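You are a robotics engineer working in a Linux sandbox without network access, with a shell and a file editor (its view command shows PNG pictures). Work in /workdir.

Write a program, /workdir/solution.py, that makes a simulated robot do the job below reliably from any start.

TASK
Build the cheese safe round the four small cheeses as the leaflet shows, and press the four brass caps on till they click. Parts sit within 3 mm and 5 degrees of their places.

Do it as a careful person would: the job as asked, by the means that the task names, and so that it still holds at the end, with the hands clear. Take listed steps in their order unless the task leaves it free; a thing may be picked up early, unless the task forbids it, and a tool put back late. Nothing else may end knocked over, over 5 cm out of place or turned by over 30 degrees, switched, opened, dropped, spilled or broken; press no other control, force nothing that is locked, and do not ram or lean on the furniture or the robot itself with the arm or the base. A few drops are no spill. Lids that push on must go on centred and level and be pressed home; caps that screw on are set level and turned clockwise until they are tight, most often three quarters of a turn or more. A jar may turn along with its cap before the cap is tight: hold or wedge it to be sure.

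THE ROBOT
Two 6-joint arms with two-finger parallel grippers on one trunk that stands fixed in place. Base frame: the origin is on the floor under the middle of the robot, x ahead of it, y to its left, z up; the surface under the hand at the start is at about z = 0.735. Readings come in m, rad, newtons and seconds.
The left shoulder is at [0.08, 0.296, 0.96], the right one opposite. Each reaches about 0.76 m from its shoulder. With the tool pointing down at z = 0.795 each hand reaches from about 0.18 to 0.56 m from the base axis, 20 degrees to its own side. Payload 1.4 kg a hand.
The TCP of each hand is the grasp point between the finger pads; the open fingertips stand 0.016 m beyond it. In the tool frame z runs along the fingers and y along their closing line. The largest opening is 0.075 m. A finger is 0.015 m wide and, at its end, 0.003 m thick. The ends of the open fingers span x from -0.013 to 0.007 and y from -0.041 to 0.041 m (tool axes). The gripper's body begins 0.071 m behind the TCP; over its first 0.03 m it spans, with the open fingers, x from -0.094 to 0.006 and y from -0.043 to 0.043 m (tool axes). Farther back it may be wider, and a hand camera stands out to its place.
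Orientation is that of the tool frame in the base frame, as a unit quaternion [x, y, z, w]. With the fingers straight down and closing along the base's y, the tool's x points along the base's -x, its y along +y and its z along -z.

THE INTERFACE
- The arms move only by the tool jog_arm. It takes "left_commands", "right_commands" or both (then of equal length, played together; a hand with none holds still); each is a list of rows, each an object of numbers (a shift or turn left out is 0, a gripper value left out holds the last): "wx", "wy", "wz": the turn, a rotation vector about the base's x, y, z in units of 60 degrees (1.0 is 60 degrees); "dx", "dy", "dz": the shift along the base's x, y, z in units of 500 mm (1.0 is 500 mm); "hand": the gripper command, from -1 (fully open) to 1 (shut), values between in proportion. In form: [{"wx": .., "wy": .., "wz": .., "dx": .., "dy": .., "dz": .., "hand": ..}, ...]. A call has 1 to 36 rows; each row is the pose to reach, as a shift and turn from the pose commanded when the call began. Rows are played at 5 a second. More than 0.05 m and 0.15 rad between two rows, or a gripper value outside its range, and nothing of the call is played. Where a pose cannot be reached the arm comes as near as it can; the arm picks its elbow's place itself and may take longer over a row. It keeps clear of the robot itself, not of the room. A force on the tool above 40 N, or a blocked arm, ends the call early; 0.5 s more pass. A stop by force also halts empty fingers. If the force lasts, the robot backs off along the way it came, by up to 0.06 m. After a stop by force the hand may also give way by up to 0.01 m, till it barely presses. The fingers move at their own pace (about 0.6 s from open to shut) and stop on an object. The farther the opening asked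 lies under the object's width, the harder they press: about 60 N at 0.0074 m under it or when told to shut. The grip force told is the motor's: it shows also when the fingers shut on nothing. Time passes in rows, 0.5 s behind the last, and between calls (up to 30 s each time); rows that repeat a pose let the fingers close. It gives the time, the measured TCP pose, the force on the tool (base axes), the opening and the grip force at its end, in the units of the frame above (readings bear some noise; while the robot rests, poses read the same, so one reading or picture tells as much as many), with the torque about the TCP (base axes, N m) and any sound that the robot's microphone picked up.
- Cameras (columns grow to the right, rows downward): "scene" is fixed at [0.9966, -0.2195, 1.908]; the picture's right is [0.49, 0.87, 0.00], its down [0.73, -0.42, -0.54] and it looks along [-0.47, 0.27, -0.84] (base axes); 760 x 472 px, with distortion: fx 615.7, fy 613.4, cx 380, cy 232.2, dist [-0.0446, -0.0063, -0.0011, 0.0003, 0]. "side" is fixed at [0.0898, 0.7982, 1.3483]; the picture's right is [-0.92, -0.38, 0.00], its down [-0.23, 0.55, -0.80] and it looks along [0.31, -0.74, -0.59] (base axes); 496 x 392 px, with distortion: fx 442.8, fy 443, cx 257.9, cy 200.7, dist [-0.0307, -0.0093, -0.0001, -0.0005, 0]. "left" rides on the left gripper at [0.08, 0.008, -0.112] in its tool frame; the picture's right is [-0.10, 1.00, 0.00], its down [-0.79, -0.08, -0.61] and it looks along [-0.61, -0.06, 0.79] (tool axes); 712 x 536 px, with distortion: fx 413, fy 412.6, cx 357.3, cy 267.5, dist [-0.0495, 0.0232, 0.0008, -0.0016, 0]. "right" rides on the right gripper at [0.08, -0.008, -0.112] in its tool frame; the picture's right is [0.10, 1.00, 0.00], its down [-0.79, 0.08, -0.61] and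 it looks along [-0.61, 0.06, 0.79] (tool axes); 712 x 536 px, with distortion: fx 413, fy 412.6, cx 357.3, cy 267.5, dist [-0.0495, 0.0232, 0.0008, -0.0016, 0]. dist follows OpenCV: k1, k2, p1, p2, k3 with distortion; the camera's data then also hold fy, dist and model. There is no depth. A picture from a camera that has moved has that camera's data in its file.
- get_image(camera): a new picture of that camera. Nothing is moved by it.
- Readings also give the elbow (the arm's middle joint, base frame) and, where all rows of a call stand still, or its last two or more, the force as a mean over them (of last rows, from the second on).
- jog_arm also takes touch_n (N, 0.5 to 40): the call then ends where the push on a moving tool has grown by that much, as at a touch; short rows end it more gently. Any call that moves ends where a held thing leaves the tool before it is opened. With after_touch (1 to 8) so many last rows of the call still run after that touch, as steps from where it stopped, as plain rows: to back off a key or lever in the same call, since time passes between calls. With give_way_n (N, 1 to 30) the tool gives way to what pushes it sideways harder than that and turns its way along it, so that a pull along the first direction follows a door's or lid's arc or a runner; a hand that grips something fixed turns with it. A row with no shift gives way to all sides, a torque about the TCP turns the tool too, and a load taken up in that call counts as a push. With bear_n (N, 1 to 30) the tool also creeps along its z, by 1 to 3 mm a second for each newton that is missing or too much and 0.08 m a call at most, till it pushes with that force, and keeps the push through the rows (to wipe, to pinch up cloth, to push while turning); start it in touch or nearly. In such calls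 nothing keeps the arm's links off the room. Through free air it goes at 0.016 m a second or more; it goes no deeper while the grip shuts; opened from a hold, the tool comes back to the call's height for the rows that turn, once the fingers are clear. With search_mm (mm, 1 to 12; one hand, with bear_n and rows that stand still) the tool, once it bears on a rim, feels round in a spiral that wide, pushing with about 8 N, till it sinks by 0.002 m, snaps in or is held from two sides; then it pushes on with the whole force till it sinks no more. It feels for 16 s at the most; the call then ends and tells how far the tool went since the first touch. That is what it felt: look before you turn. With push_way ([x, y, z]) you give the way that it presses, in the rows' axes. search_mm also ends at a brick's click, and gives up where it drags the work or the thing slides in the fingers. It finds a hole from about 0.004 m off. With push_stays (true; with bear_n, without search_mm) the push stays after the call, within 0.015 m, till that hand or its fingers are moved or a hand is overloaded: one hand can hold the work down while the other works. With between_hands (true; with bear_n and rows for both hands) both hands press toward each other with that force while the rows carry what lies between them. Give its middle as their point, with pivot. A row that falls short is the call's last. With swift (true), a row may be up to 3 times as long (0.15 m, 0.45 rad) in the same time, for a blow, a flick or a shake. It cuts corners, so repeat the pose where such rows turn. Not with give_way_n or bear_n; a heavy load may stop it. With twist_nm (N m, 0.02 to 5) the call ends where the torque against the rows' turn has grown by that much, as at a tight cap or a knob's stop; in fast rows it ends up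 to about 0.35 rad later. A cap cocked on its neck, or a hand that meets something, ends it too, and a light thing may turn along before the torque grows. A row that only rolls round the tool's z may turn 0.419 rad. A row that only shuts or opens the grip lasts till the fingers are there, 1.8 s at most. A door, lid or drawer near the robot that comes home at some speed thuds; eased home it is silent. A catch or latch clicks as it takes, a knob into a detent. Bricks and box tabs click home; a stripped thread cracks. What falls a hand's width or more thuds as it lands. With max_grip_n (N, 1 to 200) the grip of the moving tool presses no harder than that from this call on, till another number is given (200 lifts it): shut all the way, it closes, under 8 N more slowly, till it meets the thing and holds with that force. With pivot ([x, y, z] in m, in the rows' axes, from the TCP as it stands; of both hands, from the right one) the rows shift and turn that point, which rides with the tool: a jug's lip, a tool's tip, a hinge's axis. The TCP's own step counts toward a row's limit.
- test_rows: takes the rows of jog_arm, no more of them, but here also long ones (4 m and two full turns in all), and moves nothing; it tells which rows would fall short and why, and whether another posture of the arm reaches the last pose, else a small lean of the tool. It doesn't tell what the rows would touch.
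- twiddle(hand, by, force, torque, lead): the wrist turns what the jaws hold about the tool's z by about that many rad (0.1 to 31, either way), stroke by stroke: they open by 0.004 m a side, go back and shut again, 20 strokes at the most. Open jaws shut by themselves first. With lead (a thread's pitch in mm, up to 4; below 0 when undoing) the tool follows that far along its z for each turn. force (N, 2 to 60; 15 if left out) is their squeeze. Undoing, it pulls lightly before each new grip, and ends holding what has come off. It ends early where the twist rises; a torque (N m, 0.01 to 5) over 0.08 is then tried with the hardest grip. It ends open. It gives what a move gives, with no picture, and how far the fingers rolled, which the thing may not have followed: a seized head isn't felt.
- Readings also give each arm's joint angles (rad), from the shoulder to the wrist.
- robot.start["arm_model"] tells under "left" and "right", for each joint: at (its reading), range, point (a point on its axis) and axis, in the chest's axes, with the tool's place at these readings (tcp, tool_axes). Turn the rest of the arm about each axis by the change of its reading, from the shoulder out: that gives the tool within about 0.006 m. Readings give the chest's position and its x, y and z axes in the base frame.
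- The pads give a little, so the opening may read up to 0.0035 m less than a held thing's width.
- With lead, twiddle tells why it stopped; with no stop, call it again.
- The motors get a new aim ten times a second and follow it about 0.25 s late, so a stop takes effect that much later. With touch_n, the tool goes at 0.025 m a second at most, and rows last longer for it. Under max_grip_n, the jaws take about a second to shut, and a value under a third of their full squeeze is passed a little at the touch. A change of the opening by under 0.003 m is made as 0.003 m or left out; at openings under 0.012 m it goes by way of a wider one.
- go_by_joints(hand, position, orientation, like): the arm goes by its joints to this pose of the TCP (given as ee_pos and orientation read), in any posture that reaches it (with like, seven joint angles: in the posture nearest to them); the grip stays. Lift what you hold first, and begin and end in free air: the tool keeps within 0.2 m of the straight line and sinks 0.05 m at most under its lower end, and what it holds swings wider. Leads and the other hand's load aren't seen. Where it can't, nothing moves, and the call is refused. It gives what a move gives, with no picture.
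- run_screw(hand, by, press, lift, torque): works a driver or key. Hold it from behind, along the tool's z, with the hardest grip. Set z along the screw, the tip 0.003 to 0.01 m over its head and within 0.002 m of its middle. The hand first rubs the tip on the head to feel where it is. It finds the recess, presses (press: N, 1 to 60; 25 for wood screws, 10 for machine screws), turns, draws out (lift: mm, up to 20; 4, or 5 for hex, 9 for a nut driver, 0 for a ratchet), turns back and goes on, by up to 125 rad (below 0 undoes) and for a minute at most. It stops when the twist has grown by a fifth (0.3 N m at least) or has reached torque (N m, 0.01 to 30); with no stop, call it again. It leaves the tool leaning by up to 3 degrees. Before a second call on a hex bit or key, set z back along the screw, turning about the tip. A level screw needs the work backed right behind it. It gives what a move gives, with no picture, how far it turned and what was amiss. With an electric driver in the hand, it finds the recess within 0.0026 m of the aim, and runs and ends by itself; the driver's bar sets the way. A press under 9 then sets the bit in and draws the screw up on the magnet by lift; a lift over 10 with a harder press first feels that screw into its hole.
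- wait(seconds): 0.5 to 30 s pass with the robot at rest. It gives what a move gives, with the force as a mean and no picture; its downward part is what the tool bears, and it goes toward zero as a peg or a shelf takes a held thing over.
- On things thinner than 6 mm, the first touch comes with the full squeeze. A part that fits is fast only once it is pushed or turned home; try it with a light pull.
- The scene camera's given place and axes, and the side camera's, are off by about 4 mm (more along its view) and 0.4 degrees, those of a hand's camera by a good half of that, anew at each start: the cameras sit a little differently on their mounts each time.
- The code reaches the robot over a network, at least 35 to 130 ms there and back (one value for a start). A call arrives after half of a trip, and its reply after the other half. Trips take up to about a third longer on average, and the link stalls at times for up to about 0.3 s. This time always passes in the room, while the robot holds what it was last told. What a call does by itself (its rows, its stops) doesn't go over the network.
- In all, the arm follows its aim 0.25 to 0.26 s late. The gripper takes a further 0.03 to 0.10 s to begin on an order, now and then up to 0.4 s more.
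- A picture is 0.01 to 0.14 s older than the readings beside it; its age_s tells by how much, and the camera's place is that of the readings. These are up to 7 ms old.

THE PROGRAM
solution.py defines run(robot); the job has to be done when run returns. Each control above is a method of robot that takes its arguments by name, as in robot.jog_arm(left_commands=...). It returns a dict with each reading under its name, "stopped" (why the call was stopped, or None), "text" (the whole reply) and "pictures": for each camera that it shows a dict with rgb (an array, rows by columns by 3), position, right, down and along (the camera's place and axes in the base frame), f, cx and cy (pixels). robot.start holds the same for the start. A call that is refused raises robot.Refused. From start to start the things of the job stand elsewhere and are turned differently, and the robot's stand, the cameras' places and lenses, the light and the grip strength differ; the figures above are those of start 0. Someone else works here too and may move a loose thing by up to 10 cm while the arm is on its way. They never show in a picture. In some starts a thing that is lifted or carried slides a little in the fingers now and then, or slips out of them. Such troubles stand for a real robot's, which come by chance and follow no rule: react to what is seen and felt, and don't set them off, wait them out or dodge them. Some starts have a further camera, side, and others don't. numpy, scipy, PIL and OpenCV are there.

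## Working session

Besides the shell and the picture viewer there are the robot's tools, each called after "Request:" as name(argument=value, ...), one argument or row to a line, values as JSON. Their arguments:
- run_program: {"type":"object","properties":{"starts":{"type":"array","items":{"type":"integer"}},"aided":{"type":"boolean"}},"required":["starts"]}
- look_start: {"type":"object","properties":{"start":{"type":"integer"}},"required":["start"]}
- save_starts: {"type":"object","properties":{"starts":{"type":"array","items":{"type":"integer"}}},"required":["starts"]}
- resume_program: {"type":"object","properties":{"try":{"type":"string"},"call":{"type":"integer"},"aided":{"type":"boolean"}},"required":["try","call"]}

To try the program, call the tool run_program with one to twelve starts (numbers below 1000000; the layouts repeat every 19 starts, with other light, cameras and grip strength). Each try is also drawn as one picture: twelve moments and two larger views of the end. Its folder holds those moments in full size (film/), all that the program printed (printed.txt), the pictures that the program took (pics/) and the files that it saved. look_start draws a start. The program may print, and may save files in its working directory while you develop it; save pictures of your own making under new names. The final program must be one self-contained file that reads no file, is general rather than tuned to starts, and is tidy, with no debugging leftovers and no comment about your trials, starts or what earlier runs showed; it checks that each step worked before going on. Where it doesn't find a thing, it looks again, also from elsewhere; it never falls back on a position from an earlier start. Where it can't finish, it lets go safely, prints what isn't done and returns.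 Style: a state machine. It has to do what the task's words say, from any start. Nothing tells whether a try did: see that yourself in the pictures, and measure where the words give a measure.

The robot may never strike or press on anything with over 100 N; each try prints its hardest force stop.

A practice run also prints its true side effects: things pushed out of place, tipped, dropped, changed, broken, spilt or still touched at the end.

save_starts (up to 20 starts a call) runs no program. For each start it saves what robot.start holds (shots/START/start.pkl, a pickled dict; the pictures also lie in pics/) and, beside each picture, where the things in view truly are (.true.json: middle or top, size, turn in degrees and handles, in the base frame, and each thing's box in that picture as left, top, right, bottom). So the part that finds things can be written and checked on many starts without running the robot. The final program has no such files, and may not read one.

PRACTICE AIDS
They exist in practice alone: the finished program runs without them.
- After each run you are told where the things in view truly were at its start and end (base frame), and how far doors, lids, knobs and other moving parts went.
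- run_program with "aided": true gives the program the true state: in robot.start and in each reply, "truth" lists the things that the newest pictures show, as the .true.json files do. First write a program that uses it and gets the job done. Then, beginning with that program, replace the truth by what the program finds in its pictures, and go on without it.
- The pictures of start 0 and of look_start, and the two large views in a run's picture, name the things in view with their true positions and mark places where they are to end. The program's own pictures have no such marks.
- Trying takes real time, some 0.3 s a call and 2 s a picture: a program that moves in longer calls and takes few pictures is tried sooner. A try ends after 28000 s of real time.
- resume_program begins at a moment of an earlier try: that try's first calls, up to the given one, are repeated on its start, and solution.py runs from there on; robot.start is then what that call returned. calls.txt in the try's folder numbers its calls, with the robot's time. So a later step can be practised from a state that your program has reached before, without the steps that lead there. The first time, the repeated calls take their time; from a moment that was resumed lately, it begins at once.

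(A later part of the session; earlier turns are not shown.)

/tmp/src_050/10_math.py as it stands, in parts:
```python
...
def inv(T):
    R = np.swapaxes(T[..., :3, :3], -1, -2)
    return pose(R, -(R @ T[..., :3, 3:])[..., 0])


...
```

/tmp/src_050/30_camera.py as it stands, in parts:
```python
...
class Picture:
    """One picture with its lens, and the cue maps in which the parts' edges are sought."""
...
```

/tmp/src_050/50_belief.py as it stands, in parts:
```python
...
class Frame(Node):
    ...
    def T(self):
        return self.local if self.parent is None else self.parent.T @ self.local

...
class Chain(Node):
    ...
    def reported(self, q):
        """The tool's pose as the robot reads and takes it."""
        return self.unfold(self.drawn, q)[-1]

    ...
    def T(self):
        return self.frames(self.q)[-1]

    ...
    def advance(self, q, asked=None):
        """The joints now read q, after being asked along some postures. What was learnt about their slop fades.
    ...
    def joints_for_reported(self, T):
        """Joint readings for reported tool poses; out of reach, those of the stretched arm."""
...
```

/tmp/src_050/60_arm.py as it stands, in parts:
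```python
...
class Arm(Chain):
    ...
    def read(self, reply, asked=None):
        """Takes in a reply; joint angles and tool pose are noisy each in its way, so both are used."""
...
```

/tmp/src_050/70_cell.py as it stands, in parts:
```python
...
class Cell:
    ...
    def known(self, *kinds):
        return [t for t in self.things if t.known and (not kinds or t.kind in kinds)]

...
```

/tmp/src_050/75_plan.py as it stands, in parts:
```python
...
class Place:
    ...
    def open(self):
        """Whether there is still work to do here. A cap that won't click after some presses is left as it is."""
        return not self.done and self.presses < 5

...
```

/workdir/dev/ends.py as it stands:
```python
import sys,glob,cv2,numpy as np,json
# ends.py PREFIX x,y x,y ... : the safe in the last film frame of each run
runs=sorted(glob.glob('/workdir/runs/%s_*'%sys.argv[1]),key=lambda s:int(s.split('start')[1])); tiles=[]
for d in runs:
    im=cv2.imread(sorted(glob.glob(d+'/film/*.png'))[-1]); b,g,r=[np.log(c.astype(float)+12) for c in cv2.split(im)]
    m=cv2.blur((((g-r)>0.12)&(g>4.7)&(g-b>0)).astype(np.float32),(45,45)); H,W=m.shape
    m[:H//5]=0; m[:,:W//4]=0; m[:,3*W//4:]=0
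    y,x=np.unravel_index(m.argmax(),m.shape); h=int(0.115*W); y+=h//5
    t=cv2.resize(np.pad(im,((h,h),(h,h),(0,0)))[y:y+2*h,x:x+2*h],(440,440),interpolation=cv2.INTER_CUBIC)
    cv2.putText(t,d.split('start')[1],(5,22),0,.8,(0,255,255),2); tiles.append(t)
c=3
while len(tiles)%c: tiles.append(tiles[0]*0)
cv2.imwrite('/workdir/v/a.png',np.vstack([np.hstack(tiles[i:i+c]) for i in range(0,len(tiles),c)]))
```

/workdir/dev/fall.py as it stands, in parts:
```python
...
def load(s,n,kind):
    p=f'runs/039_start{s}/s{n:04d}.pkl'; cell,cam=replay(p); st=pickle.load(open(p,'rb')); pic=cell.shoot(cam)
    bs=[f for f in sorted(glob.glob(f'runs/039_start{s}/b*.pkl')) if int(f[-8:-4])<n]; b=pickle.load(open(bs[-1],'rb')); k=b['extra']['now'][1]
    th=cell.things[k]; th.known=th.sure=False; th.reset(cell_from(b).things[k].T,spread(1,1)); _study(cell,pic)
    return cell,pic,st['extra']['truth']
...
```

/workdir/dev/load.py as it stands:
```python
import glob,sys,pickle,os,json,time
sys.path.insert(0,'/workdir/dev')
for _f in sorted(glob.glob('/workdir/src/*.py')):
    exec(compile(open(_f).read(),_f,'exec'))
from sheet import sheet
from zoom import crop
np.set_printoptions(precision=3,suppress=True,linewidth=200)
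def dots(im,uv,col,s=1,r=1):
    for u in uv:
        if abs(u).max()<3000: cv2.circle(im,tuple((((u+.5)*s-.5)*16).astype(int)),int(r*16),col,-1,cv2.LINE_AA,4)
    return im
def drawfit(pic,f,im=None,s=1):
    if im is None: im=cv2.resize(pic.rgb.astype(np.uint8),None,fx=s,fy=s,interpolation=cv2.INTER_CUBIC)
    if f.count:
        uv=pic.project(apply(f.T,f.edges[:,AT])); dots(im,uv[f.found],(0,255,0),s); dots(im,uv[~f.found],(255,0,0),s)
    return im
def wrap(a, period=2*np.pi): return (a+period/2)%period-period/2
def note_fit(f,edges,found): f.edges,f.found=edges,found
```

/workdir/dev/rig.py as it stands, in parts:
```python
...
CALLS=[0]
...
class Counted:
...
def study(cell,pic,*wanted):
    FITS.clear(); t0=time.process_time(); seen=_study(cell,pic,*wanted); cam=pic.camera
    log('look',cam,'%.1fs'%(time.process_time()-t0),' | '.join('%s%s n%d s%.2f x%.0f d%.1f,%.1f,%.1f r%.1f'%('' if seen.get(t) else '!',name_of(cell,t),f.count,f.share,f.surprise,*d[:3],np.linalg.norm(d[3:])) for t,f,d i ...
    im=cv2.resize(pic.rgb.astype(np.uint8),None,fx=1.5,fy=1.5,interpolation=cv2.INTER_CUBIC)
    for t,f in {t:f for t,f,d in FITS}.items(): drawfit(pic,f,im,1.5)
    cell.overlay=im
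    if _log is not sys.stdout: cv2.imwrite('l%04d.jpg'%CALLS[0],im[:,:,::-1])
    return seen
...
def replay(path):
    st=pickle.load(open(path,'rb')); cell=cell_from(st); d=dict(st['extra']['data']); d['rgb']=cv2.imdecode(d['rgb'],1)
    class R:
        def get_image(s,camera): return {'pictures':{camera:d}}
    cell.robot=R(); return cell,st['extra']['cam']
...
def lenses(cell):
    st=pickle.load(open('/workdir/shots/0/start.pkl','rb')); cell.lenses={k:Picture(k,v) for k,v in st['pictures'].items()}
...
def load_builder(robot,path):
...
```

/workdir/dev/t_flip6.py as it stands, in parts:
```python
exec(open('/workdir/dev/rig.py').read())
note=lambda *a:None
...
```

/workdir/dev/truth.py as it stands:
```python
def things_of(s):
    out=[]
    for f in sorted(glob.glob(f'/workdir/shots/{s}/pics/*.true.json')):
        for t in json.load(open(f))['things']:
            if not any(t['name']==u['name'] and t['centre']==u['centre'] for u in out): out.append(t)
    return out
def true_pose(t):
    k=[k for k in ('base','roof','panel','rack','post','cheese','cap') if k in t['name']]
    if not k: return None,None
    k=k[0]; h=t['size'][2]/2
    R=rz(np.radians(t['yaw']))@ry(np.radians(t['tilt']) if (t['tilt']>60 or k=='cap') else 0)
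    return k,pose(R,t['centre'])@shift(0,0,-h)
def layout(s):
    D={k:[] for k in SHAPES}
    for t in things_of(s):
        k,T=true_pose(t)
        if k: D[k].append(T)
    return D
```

View /workdir/v/a.png

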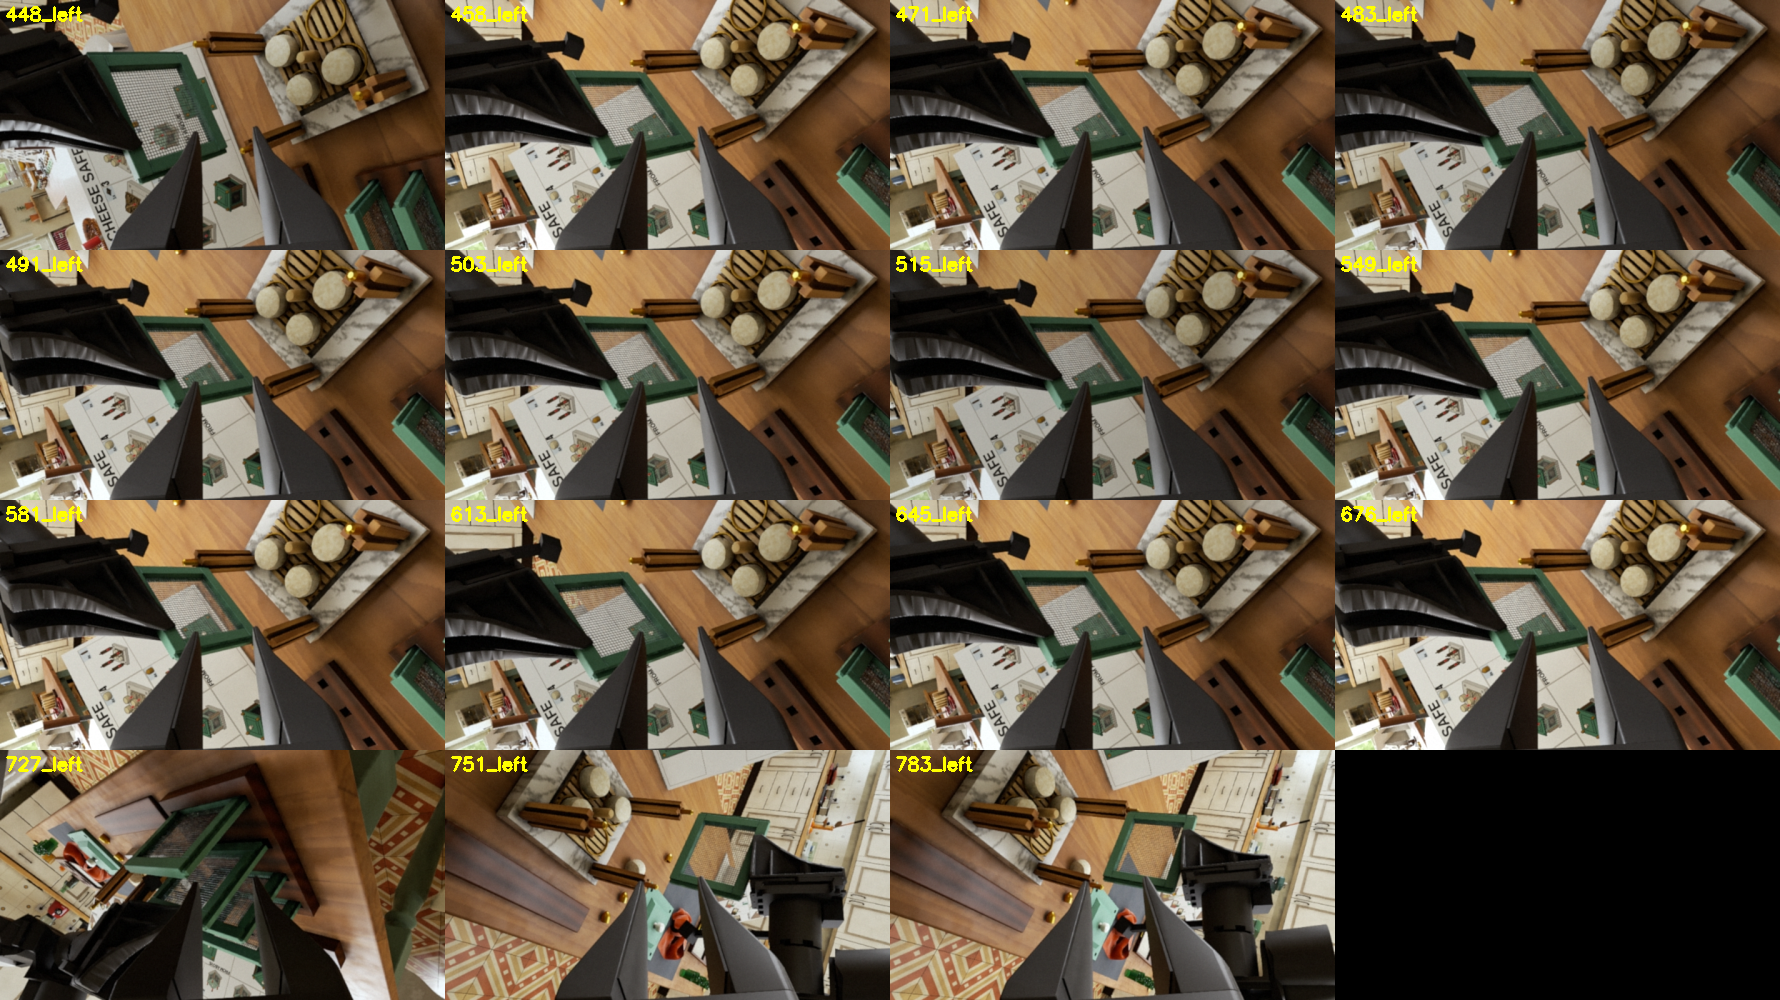

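```bash
cd /workdir && sed -n 1,150p src/60_arm.py; cat runs/053_start918273/pics/391_right.json | tr -d ' \n' | cut -c1-600; echo; grep -n "move panel" runs/054_start918273/log.txt | head -3
```

```text
# ---------------------------------------------------------------- moving an arm

class Trouble(Exception):
    """A step did not go as it should."""


class NoWay(Trouble):
    """A move could not be planned; nothing has moved."""


DOWN = np.diag([-1.0, 1.0, -1.0])
STIFFNESS = np.array([80.0, 80, 80, 10, 10, 10])        # N m per rad
LOADS = {"roof": 2.8, "rack": 0.9, "panel": 0.8, "cheese": 0.55, "post": 0.55, "cap": 0.3}      # N
SHAKE = np.array([0.6, 1.2, -1.2, 1, 1, 1]) * DEG
DRAG = np.array([0.1, 0.15]) * DEG      # how far shoulder and elbow trail as they lift, for each N m that they bear


def tool_pose(p, head=0.0, tilt=0.0):
    """The tool at p, its back towards the heading head, and its fingers tilted that way from straight down."""
    return pose(rz(head) @ ry(-tilt) @ DOWN, p)


def way_off(T):
    """The way in which open jaws come off a part: up, as far as that leads between them, else back along the fingers."""
    y, z = T[..., :3, 1], T[..., :3, 2]
    return unit(UP - y * y[..., 2:] - 2 * z * y[..., 2:] ** 2)


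def shares(A, B, way, turn):
    """Equal steps from one pose to another, none longer than a way and a turn."""
    count = int(max(np.array(apart(A, B)) / (way, turn))) + 1
    return np.arange(1, count + 1) / count


class Arm(Chain):
    def __init__(self, cell, side):
        self.cell, self.side, self.held = cell, side, None
        self.claims = []            # postures that the other arm has to leave free
        self.signs = np.array([1, 1, 1, 1, 1, 1]) if side == "right" else np.array([-1, 1, 1, 1, -1, -1])
        super().__init__(cell.belief, side, self.joint_reading(cell.robot.start))
        self.read(cell.robot.start)
        self.lose_aim()
        self.trim = np.array([0, -0.08, -0.14, 0.11, 0, 0]) * DEG

    def joint_reading(self, reply):
        return (np.array(reply[self.side + "_joint angles"])[[0, 1, 3, 4, 5, 6]] - [0, 0, 0, 0, np.pi / 2, 0]) * self.signs

    def read(self, reply, asked=None):
        """Takes in a reply; joint angles and tool pose are noisy each in its way, so both are used."""
        q = self.joint_reading(reply)
        F = self.unfold(self.drawn, q)
        told = pose(Rotation.from_quat(reply[self.side + "_orientation"]).as_matrix(), reply[self.side + "_ee_pos"])
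        J = np.array([adjoint(inv(F[-1]) @ F[j])[:, 3 + JOINT_AXES[j]] for j in range(6)]).T
        noise = spread(0.15, 0.045) / (0.04 * DEG) ** 2
        self.advance(q + J.T @ np.linalg.solve(J @ J.T + noise, pose_step(inv(F[-1]) @ told)), asked)
        self.opening = reply[self.side + "_opening"]
        self.force = np.array(reply.get(self.side + "_mean force") or reply[self.side + "_wrist_force"])

    def lose_aim(self):
        """The aim is where the tool should be, and the pose sent differs from it by what the load takes.
        At the start and after a stop, both are only guessed."""
        self.aim = self.sent = self.reported(self.q)
        self.aim_known = False

    def bearing(self, T):
        """The command under which the soft joints hold the tool at T, with its load."""
        if not self.held:
            return T
        q = self.joints_for_reported(T)
        middle = apply(self.frames(q)[-1] @ self.held.local, self.held.shape.middle)
        return self.reported(self.pushing(q, middle, LOADS[self.held.kind] * UP))

    def play(self, aims, opening=None, **options):
        """Sends reported tool poses as rows and lets the arm come to rest."""
        poses = [self.bearing(T) for T in aims]
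        legs = zip([self.sent] + poses, poses)
        poses = [between(A, B, share) for A, B in legs for share in shares(A, B, 0.049, 0.148)] + poses[-1:] * 2
        for first in range(0, len(poses), 36):
            part = poses[first:first + 36]
            steps = [np.r_[(T - self.sent)[:3, 3] / 0.5, rotvec(T[:3, :3] @ self.sent[:3, :3].T) / (60 * DEG)] for T in part]
            rows = [dict(zip(("dx", "dy", "dz", "wx", "wy", "wz"), map(float, s))) for s in steps]
            for row in rows if opening is not None else ():
                row["hand"] = float(np.clip(1 - 2 * opening / WIDEST, -1, 1))
            reply = self.cell.call("jog_arm", **{self.side + "_commands": rows}, **options)
            stopped = reply["stopped"] or next((f"{key}: {reply[key]}" for key in reply if "out of reach" in key), None)
            self.aim, self.sent = aims[-1], part[-1]
            self.read(reply, None if stopped else self.joints_for_reported(np.array(part)))
            if stopped:
                self.lose_aim()
                raise Trouble(stopped)

    def set_aim(self):
        """In free air: makes the commanded pose a known one again, if the robot lets it."""
        T = self.reported(self.q)
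        with contextlib.suppress(Trouble):
            self.read(self.cell.call("go_by_joints", hand=self.side, position=T[:3, 3].tolist(),
                                     orientation=Rotation.from_matrix(T[:3, :3]).as_quat().tolist()))
            self.aim, self.sent, self.aim_known = T, T, True

    def grip(self, opening, force=200):
        self.play([self.aim], opening, max_grip_n=force)

    # -- room to move

    def balls(self, F, opening, held=True):
        """Hand, arm and load as balls, for link frames F."""
        parts = [placed(F[-1], hand_balls(round(opening / MM))), self.limb_balls(F)]
        if held and self.held:
            parts.append(placed(F[-1] @ self.held.local, self.held.shape.balls))
        return np.concatenate(parts, -2)

    @staticmethod
    def limb_balls(F):
        return np.concatenate([placed(F[k], balls) for k, balls in LIMB_BALLS], -2)

    @staticmethod
    def fist(F, opening):
        """A few large balls round the hand and its camera."""
        tip = opening / MM / 2
        balls = [(-4, tip, 0, 18), (-4, -tip, 0, 18), (-25, 0, -40, 45), (-44, 30, -70, 52), (-44, -30, -70, 52),
                 (-44, 0, -130, 42), (30, 0, -118, 25), (85, 0, -119, 32)]
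        return placed(F[-1], np.array(balls) * MM)

    def bulk(self, F, opening):
        """A few large balls round the arm, to keep the two arms apart."""
        parts = [self.fist(F, opening), self.limb_balls(F)]
        if self.held:
            parts.append(placed(F[-1] @ self.held.local, self.held.shape.balls[::9] + (0, 0, 0, 0.01)))
        return np.concatenate(parts, -2)

    def room(self, q, opening=None, held=True, ignore=(), far=0.04):
        """The least gap to everything else, for each row of joint readings."""
        F, opening, other = self.frames(q), self.opening if opening is None else opening, self.other
        balls = self.balls(F, opening, held)
        gap = clearance(balls, self.cell.obstacles(ignore), far)
        gap = np.minimum(gap, (balls[..., 2] - balls[..., 3] - self.cell.floor(balls)).min(1))
        if other not in ignore:
            mine = self.bulk(F, opening)
            others = other.bulk(other.frames(np.array([other.q, *other.claims])), other.opening).reshape(-1, 4)
            apart_by = np.linalg.norm(mine[:, :, None, :3] - others[:, :3], axis=-1) - mine[..., 3:] - others[:, 3]
            gap = np.minimum(gap, apart_by.min((1, 2)) - 0.008)
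        return np.minimum(gap, self.room_to_self(self.fist(F, opening)))

    def room_to_self(self, balls):
        """Keeps the hand off the trunk, the shelf that the arms stand on, and its own shoulder."""
        P = balls[..., :3]
        shelf = np.linalg.norm(np.maximum(P[..., ::2] - (0.163, 0.86), 0), axis=-1)
        shoulder = np.linalg.norm(P - self.root, axis=-1) - 0.09
{"position":[0.391,0.182,0.8291],"right":[-0.9945,-0.0293,-0.1006],"down":[-0.083,-0.3657,0.927],"along":[-0.064,0.9303,0.3612],"f":413.0,"cx":357.3,"cy":267.5,"fy":412.6,"dist":[-0.0495,0.0232,0.0008,-0.0016,0],"model":"radial","age_s":0.125}

472:[357] move panel right 4.6 [0.33 0.28 0.74] Place tilt 70 70 [0.55 0.04 0.76] [  0.   0. 107.] 0.016
481:[363] move panel right 4.9 [0.33 0.28 0.74] Place tilt 70 70 [0.55 0.04 0.76] [  0.   0. 107.] 0.016
548:[422] move panel left 1.3 [0.48 0.28 0.74] Place tilt 40 40 [ 0.48 -0.03  0.76] [  0.   0. 107.] 0.0
```

```bash
cd /workdir && sed -n 95,214p src/50_belief.py; dev/lg.sh 054_start918273 357 385 | cut -c1-150
```

```text
        self.belief.rewrite(self.block, J, 0)


# ---------------------------------------------------------------- an arm's chain
# Joints: swing, shoulder, elbow, wrist pitch, wrist yaw and roll, all zero with the arm straight up.

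UPPER_ARM, FOREARM, WRIST, BEND = 0.264, 0.25225, 0.074, 0.2402
WRIST_TO_TCP = shift(0.044, 0, 0.16635)
JOINT_AXES = (2, 1, 1, 1, 0, 2)
LOWEST = np.array([-2.5, -1.5359, 0.0349, -1.5359, -1.5359, -2.0595])
HIGHEST = np.array([2.5, 2.0595, 3.0543, 1.5359, 1.5359, 2.0595])
WEIGHTS = ((1, 0.13, 1.2), (2, 0.12, 1.0), (3, 0.04, 0.45), (4, 0.03, 0.4), (5, 0.08, 0.6))   # link, reach, kg


class Chain(Node):
    """An arm's links: as its motors report them, and as they truly lie, which is learnt from pictures."""

    LINKS, SAG, PLAY, SLOP = slice(0, 36), slice(36, 40), 40, slice(41, 47)
    SLOP_SIZE = np.array([0.1, 0.07, 0.08, 0.12, 0.1, 0.1]) * DEG

    def __init__(self, belief, side, q):
        self.belief, self.q, self.slack = belief, q, 0.0
        self.root = np.array([0.06, 0.3 if side == "left" else -0.3, 0.96])
        self.drawn = [shift(*self.root), shift(0.02, 0, 0), pose(ry(-BEND), (0, 0, UPPER_ARM)),
                      pose(ry(BEND), (0, 0, FOREARM)), shift(0, 0, WRIST), np.eye(4)]
        self.errors = np.zeros(47)
        self.errors[self.SAG], self.errors[self.PLAY] = np.array([0.03, 0.03, 0.4, 0.4]) * DEG, 0.15 * DEG
        links = np.repeat([(7 * MM, 0.7 * DEG)] + [(0.7 * MM, 0.08 * DEG)] * 5, 3, 1)
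        links[np.arange(6), 3 + np.array(JOINT_AXES)] = np.array([1.5, 1.5, 1.5, 2.5, 2.5, 3]) * DEG
        belief.add(self, np.diag(np.r_[links.ravel(), np.array([0.06, 0.08, 0.25, 0.3, 0.05]) * DEG, self.SLOP_SIZE] ** 2))
        self.correct(0)

    def correct(self, change):
        self.errors += change
        self.built = [D @ step_pose(e) for D, e in zip(self.drawn, self.errors[self.LINKS].reshape(6, 6))]

    def wobble(self, times):
        """A slip of the joints, so many times their usual slop."""
        return self, np.diag((times * self.SLOP_SIZE) ** 2)

    @staticmethod
    def unfold(links, q):
        frames = [np.eye(4)]
        for j, link in enumerate(links):
            frames.append(frames[-1] @ link @ pose(turn_about(JOINT_AXES[j], q[..., j])))
        return frames[1:] + [frames[-1] @ WRIST_TO_TCP]

    def reported(self, q):
        """The tool's pose as the robot reads and takes it."""
        return self.unfold(self.drawn, q)[-1]

    def strain(self, q):
        """The torques that the arm's weight puts on shoulder, elbow and wrist."""
        F = self.unfold(self.drawn, q)
        moments = [(k, kg * 9.81, F[k][..., :3, 3] + reach * F[k][..., :3, 2]) for k, reach, kg in WEIGHTS]
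        return np.stack([sum(w * (np.cross(UP, p - F[j][..., :3, 3]) * F[j][..., :3, JOINT_AXES[j]]).sum(-1)
                             for k, w, p in moments if k >= j) for j in range(1, 5)], -1)

    def frames(self, q):
        """Where the links and, last, the tool truly lie at these joint readings."""
        true = q + self.errors[self.SLOP]
        true[..., 0] += self.slack * self.errors[self.PLAY]
        true[..., 1:5] += self.errors[self.SAG] * self.strain(q)
        return self.unfold(self.built, true)

    @property
    def T(self):
        return self.frames(self.q)[-1]

    def locate(self):
        F = self.frames(self.q)
        back, own = inv(F[-1]), np.zeros((6, len(self.errors)))
        for j in range(6):
            own[:, 6 * j:6 * j + 6] = adjoint(back @ (F[j - 1] if j else np.eye(4)) @ self.built[j])
        joints = own[:, np.arange(6) * 6 + 3 + JOINT_AXES]
        own[:, self.SAG] = joints[:, 1:5] * self.strain(self.q)
        own[:, self.PLAY], own[:, self.SLOP] = joints[:, 0] * self.slack, joints
        J = np.zeros((6, len(self.belief.cov)))
        J[:, self.block] = own
        return F[-1], J

    def advance(self, q, asked=None):
        """The joints now read q, after being asked along some postures. What was learnt about their slop fades.
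        The swing joint has play: the arm trails its motor, from -1 to 1 times that play."""
        asked = q[None] if asked is None else asked
        way = np.maximum(np.abs(asked - self.q).max(0) - 0.3 * DEG, np.abs(q - self.q))
        keep = np.exp(-(way + 0.3 * way.max()) / (np.array([1, 12, 12, 12, 12, 5]) * DEG))
        J = np.zeros((6, len(self.belief.cov)))
        J[:, self.give] = np.diag(keep)
        self.belief.rewrite(self.give, J, np.diag(self.SLOP_SIZE ** 2 * (1 - keep ** 2)))
        self.errors[self.SLOP] *= keep
        friction, swing = min(abs(asked[-1, 0] - q[0]), 0.4 * DEG), self.q[0]
        for aim, lag in [(a, friction + 0.02 * DEG) for a in asked[:, 0]] + [(q[0], 0.08 * DEG)]:
            step = np.clip(swing, aim - lag, aim + lag) - swing
            swing, self.slack = swing + step, np.clip(self.slack - step / max(self.errors[self.PLAY], 0.05 * DEG), -1, 1)
        self.q = q

    def joints_for_reported(self, T):
        """Joint readings for reported tool poses; out of reach, those of the stretched arm."""
        W = (T @ inv(WRIST_TO_TCP))[..., :3, 3] - self.root
        swing = heading(W)
        M = rz(-swing) @ T[..., :3, :3]
        yaw, pitch = -np.arcsin(np.clip(M[..., 1, 2], -1, 1)), np.arctan2(M[..., 0, 2], M[..., 2, 2]) % (2 * np.pi)
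        N = rx(-yaw) @ ry(-pitch) @ M
        out, up = np.hypot(W[..., 0], W[..., 1]) - 0.02 - WRIST * np.sin(pitch), W[..., 2] - WRIST * np.cos(pitch)
        fold = np.arccos(np.clip((out ** 2 + up ** 2 - UPPER_ARM ** 2 - FOREARM ** 2) / (2 * UPPER_ARM * FOREARM), -1, 1))
        shoulder = np.arctan2(out, up) - np.arctan2(FOREARM * np.sin(fold), UPPER_ARM + FOREARM * np.cos(fold))
        return np.stack([swing, shoulder, fold + BEND, pitch - shoulder - fold - BEND, yaw, heading(N[..., 0])], -1)

    def joints_for(self, T, rounds=4):
        """Joint readings that truly bring the tool to T, and how many rad are to spare (below 0: out of reach)."""
        q = self.joints_for_reported(T)
        for _ in range(rounds):
            q = self.joints_for_reported(T @ inv(self.frames(q)[-1]) @ self.reported(q))
        return q, self.spare(q)

    @staticmethod
    def spare(q):
        limits = np.minimum(q - LOWEST, HIGHEST - q).min(-1)
        return np.minimum(np.minimum(limits, q[..., 2] - BEND - 0.15), 1.35 - np.abs(q[..., 4]))
/workdir/runs/054_start918273
[357] look left 0.1s base0 .90 post3 .87 roof0 .73 rack0 .69
[357] offset [-0.72 0.48 0.17 0.12 0.11 -0.39] ERR -0.6 0.3 1.2 yaw -0.4 tilt 0.2/0.0
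[357] == choose
[357] move panel right 4.6 [0.33 0.28 0.74] Place tilt 70 70 [0.55 0.04 0.76] [ 0. 0. 107.] 0.016
[357] == reach
[361] look right 0.2s !panel0 .47 !panel0 .47 !panel0 .62 !panel0 .63
[361] look right 0.0s !panel0 .47
[361] reach True False 0.0 0.0
[361] == survey
[363] look right 0.1s panel0 .94 panel2 .91 panel1 .92 panel3 .86
[363] == survey
[363] == choose
[363] move panel right 4.9 [0.33 0.28 0.74] Place tilt 70 70 [0.55 0.04 0.76] [ 0. 0. 107.] 0.016
[363] == reach
[366] look right 0.1s panel0 .59 panel0 .59 panel0 .33 panel0 .61
[366] reach True True 0.0 0.0
[366] == grasp
[368] look right 0.1s panel0 .94 panel1 .95
[370] grasp miss [-1.07 -0.67 -0.91] opening 10.9
[372] look right 0.1s panel0 1.00 panel1 .85
[372] in hand [-0.92 -0.5 0.11 0.06 -0.13 0.23]
[372] == reconsider
[372] reconsider Place [0.55 0.04 0.76] 0 0.016
[372] == carry
[374] look right 0.0s panel0 .93
[374] offset [ 3.72 2.33 147.46 -0.43 -0.42 0.37] ERR 0.3 -0.3 -0.0 yaw -0.6 tilt 0.6/1.0
[377] look left 0.1s base0 .90 panel0 .84 panel2 .84 rack0 .72
[377] offset [ 2.73 1.23 149.28 -0.68 -0.34 -0.05] ERR 0.4 -0.1 -0.2 yaw -0.0 tilt 0.8/1.0
[378] look right 0.0s panel0 .93
[378] offset [ 2.73 1.23 149.27 -0.67 -0.34 -0.05] ERR 0.4 -0.1 -0.2 yaw -0.0 tilt 0.7/1.0
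[378] doubt 0.4292018690734431
[378] == slot_in
[384] look left 0.1s base0 .89 panel0 .88 panel2 .85 rack0 .73
[384] offset [ -1.84 -0.98 114.99 -0.13 4.93 -0.06] ERR -0.2 -0.9 0.3 yaw -0.1 tilt 4.9/5.0
[385] look right 0.1s panel0 1.00 base0 .96 panel2 .72 panel1 .78
[385] offset [ -1.88 -0.97 114.94 -0.13 4.93 -0.12] ERR -0.2 -0.9 0.2 yaw -0.1 tilt 4.9/5.0
[385] miss [-0.38 -1.17 0. ] -0.5
T 486 the panel sits askew
T 530 the panel sits askew
The cheese safe is built.
910 calls 154 s cpu
```

```bash
cd /workdir && cat > dev/t_rep.py <<'EOF'
exec(open('/workdir/dev/rig.py').read())
class R: start=None; Refused=Exception
b,state=load_builder(R(),'054_start918273/b0357.pkl'); cell=b.cell
const={}
for n in (377,378):
    c,cam=replay('runs/054_start918273/s%04d.pkl'%n); p=Picture(cam,c.robot.get_image(cam)['pictures'][cam]); a=c.arms[cam]; const[cam]=inv(a.reported(a.q))@p.given; cell.lenses[cam]=p
def pic(n):
    f=glob.glob('runs/053_start918273/pics/%03d_*.png'%n)[0]; d=json.load(open(f[:-4]+'.json')); d['rgb']=cv2.imread(f)[:,:,::-1]; return Picture(f.split('_')[-1][:-4],d)
def go(n,opening=None):
    p=pic(n); a=cell.arms[p.camera]; a.advance(a.joints_for_reported(p.given@inv(const[p.camera])))
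    if opening: a.opening=opening
    CALLS[0]=n; return p
def keep(n): cv2.imwrite('/tmp/o%d.jpg'%n,cell.overlay[:,:,::-1])
P=sorted(cell.known('panel'),key=lambda t:t.T[0,3]); arm=cell.right
for n,t in ((380,P[0]),(382,P[0]),(385,P[0]),(389,P[1]),(391,P[1])):
    cell.study(go(n,0.032),t); keep(n); print('   panel at',t.T[:3,3]*1e3,'tool in panel',(inv(t.T)@arm.T)[:3,3]*1e3)
EOF
python3 dev/t_rep.py 2>&1 | cut -c1-260
```

```text
[380] look right 0.2s !panel0 n15 s0.49 x1 d-0.4,0.9,-0.9 r0.1 | !panel0 n15 s0.55 x1 d-0.3,1.2,-0.9 r0.2 | !panel0 n29 s0.42 x14 d0.3,8.0,1.0 r2.6 | !panel0 n0 s0.00 x0 d0.0,0.0,0.0 r0.0
   panel at [334.09 284.25 739.21] tool in panel [ -1.65  -5.12 162.67]
[382] look right 0.1s panel0 n97 s0.91 x1 d-0.2,1.2,-0.8 r0.1 | panel2 n120 s0.93 x0 d-0.1,-0.0,0.0 r0.0 | panel1 n109 s0.89 x0 d0.0,-0.0,-0.0 r0.0 | panel3 n108 s0.91 x1 d-0.2,-0.0,0.1 r0.0
   panel at [334.05 284.26 739.21] tool in panel [-124.28   17.37  166.97]
[385] look right 0.1s panel0 n25 s0.64 x2 d0.1,1.7,-0.8 r0.2
   panel at [334.03 284.25 739.21] tool in panel [ 15.55 -10.35 165.98]
[389] look right 0.1s panel1 n20 s0.72 x1 d0.1,1.3,-0.5 r0.1
   panel at [384.21 284.22 739.3 ] tool in panel [ 18.63  -3.58 163.49]
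[391] look right 0.1s panel1 n22 s0.78 x0 d-0.0,0.0,-0.0 r0.0 | panel2 n38 s0.92 x1 d-0.2,0.0,0.4 r0.1
   panel at [384.23 284.22 739.3 ] tool in panel [ 20.94  -4.61 120.73]
```

```bash
cd /workdir; cmp solution.py dev/final_051.py && echo same; ls runs | tail -20; python3 dev/ends.py 053; wc -l src/*
```

```text
same
051_start161
051_start164
051_start165
051_start168
052_start153
052_start154
052_start156
052_start159
052_start160
052_start162
052_start163
052_start166
052_start167
053_start169
053_start20987
053_start310556
053_start4012
053_start77341
053_start918273
054_start918273
    18 src/00_head.py
    99 src/10_math.py
   168 src/20_solids.py
   124 src/25_parts.py
    50 src/26_hand.py
    84 src/30_camera.py
   107 src/40_fit.py
   189 src/45_seek.py
   214 src/50_belief.py
   326 src/60_arm.py
   445 src/70_cell.py
   319 src/75_plan.py
   522 src/80_build.py
  2665 total
```

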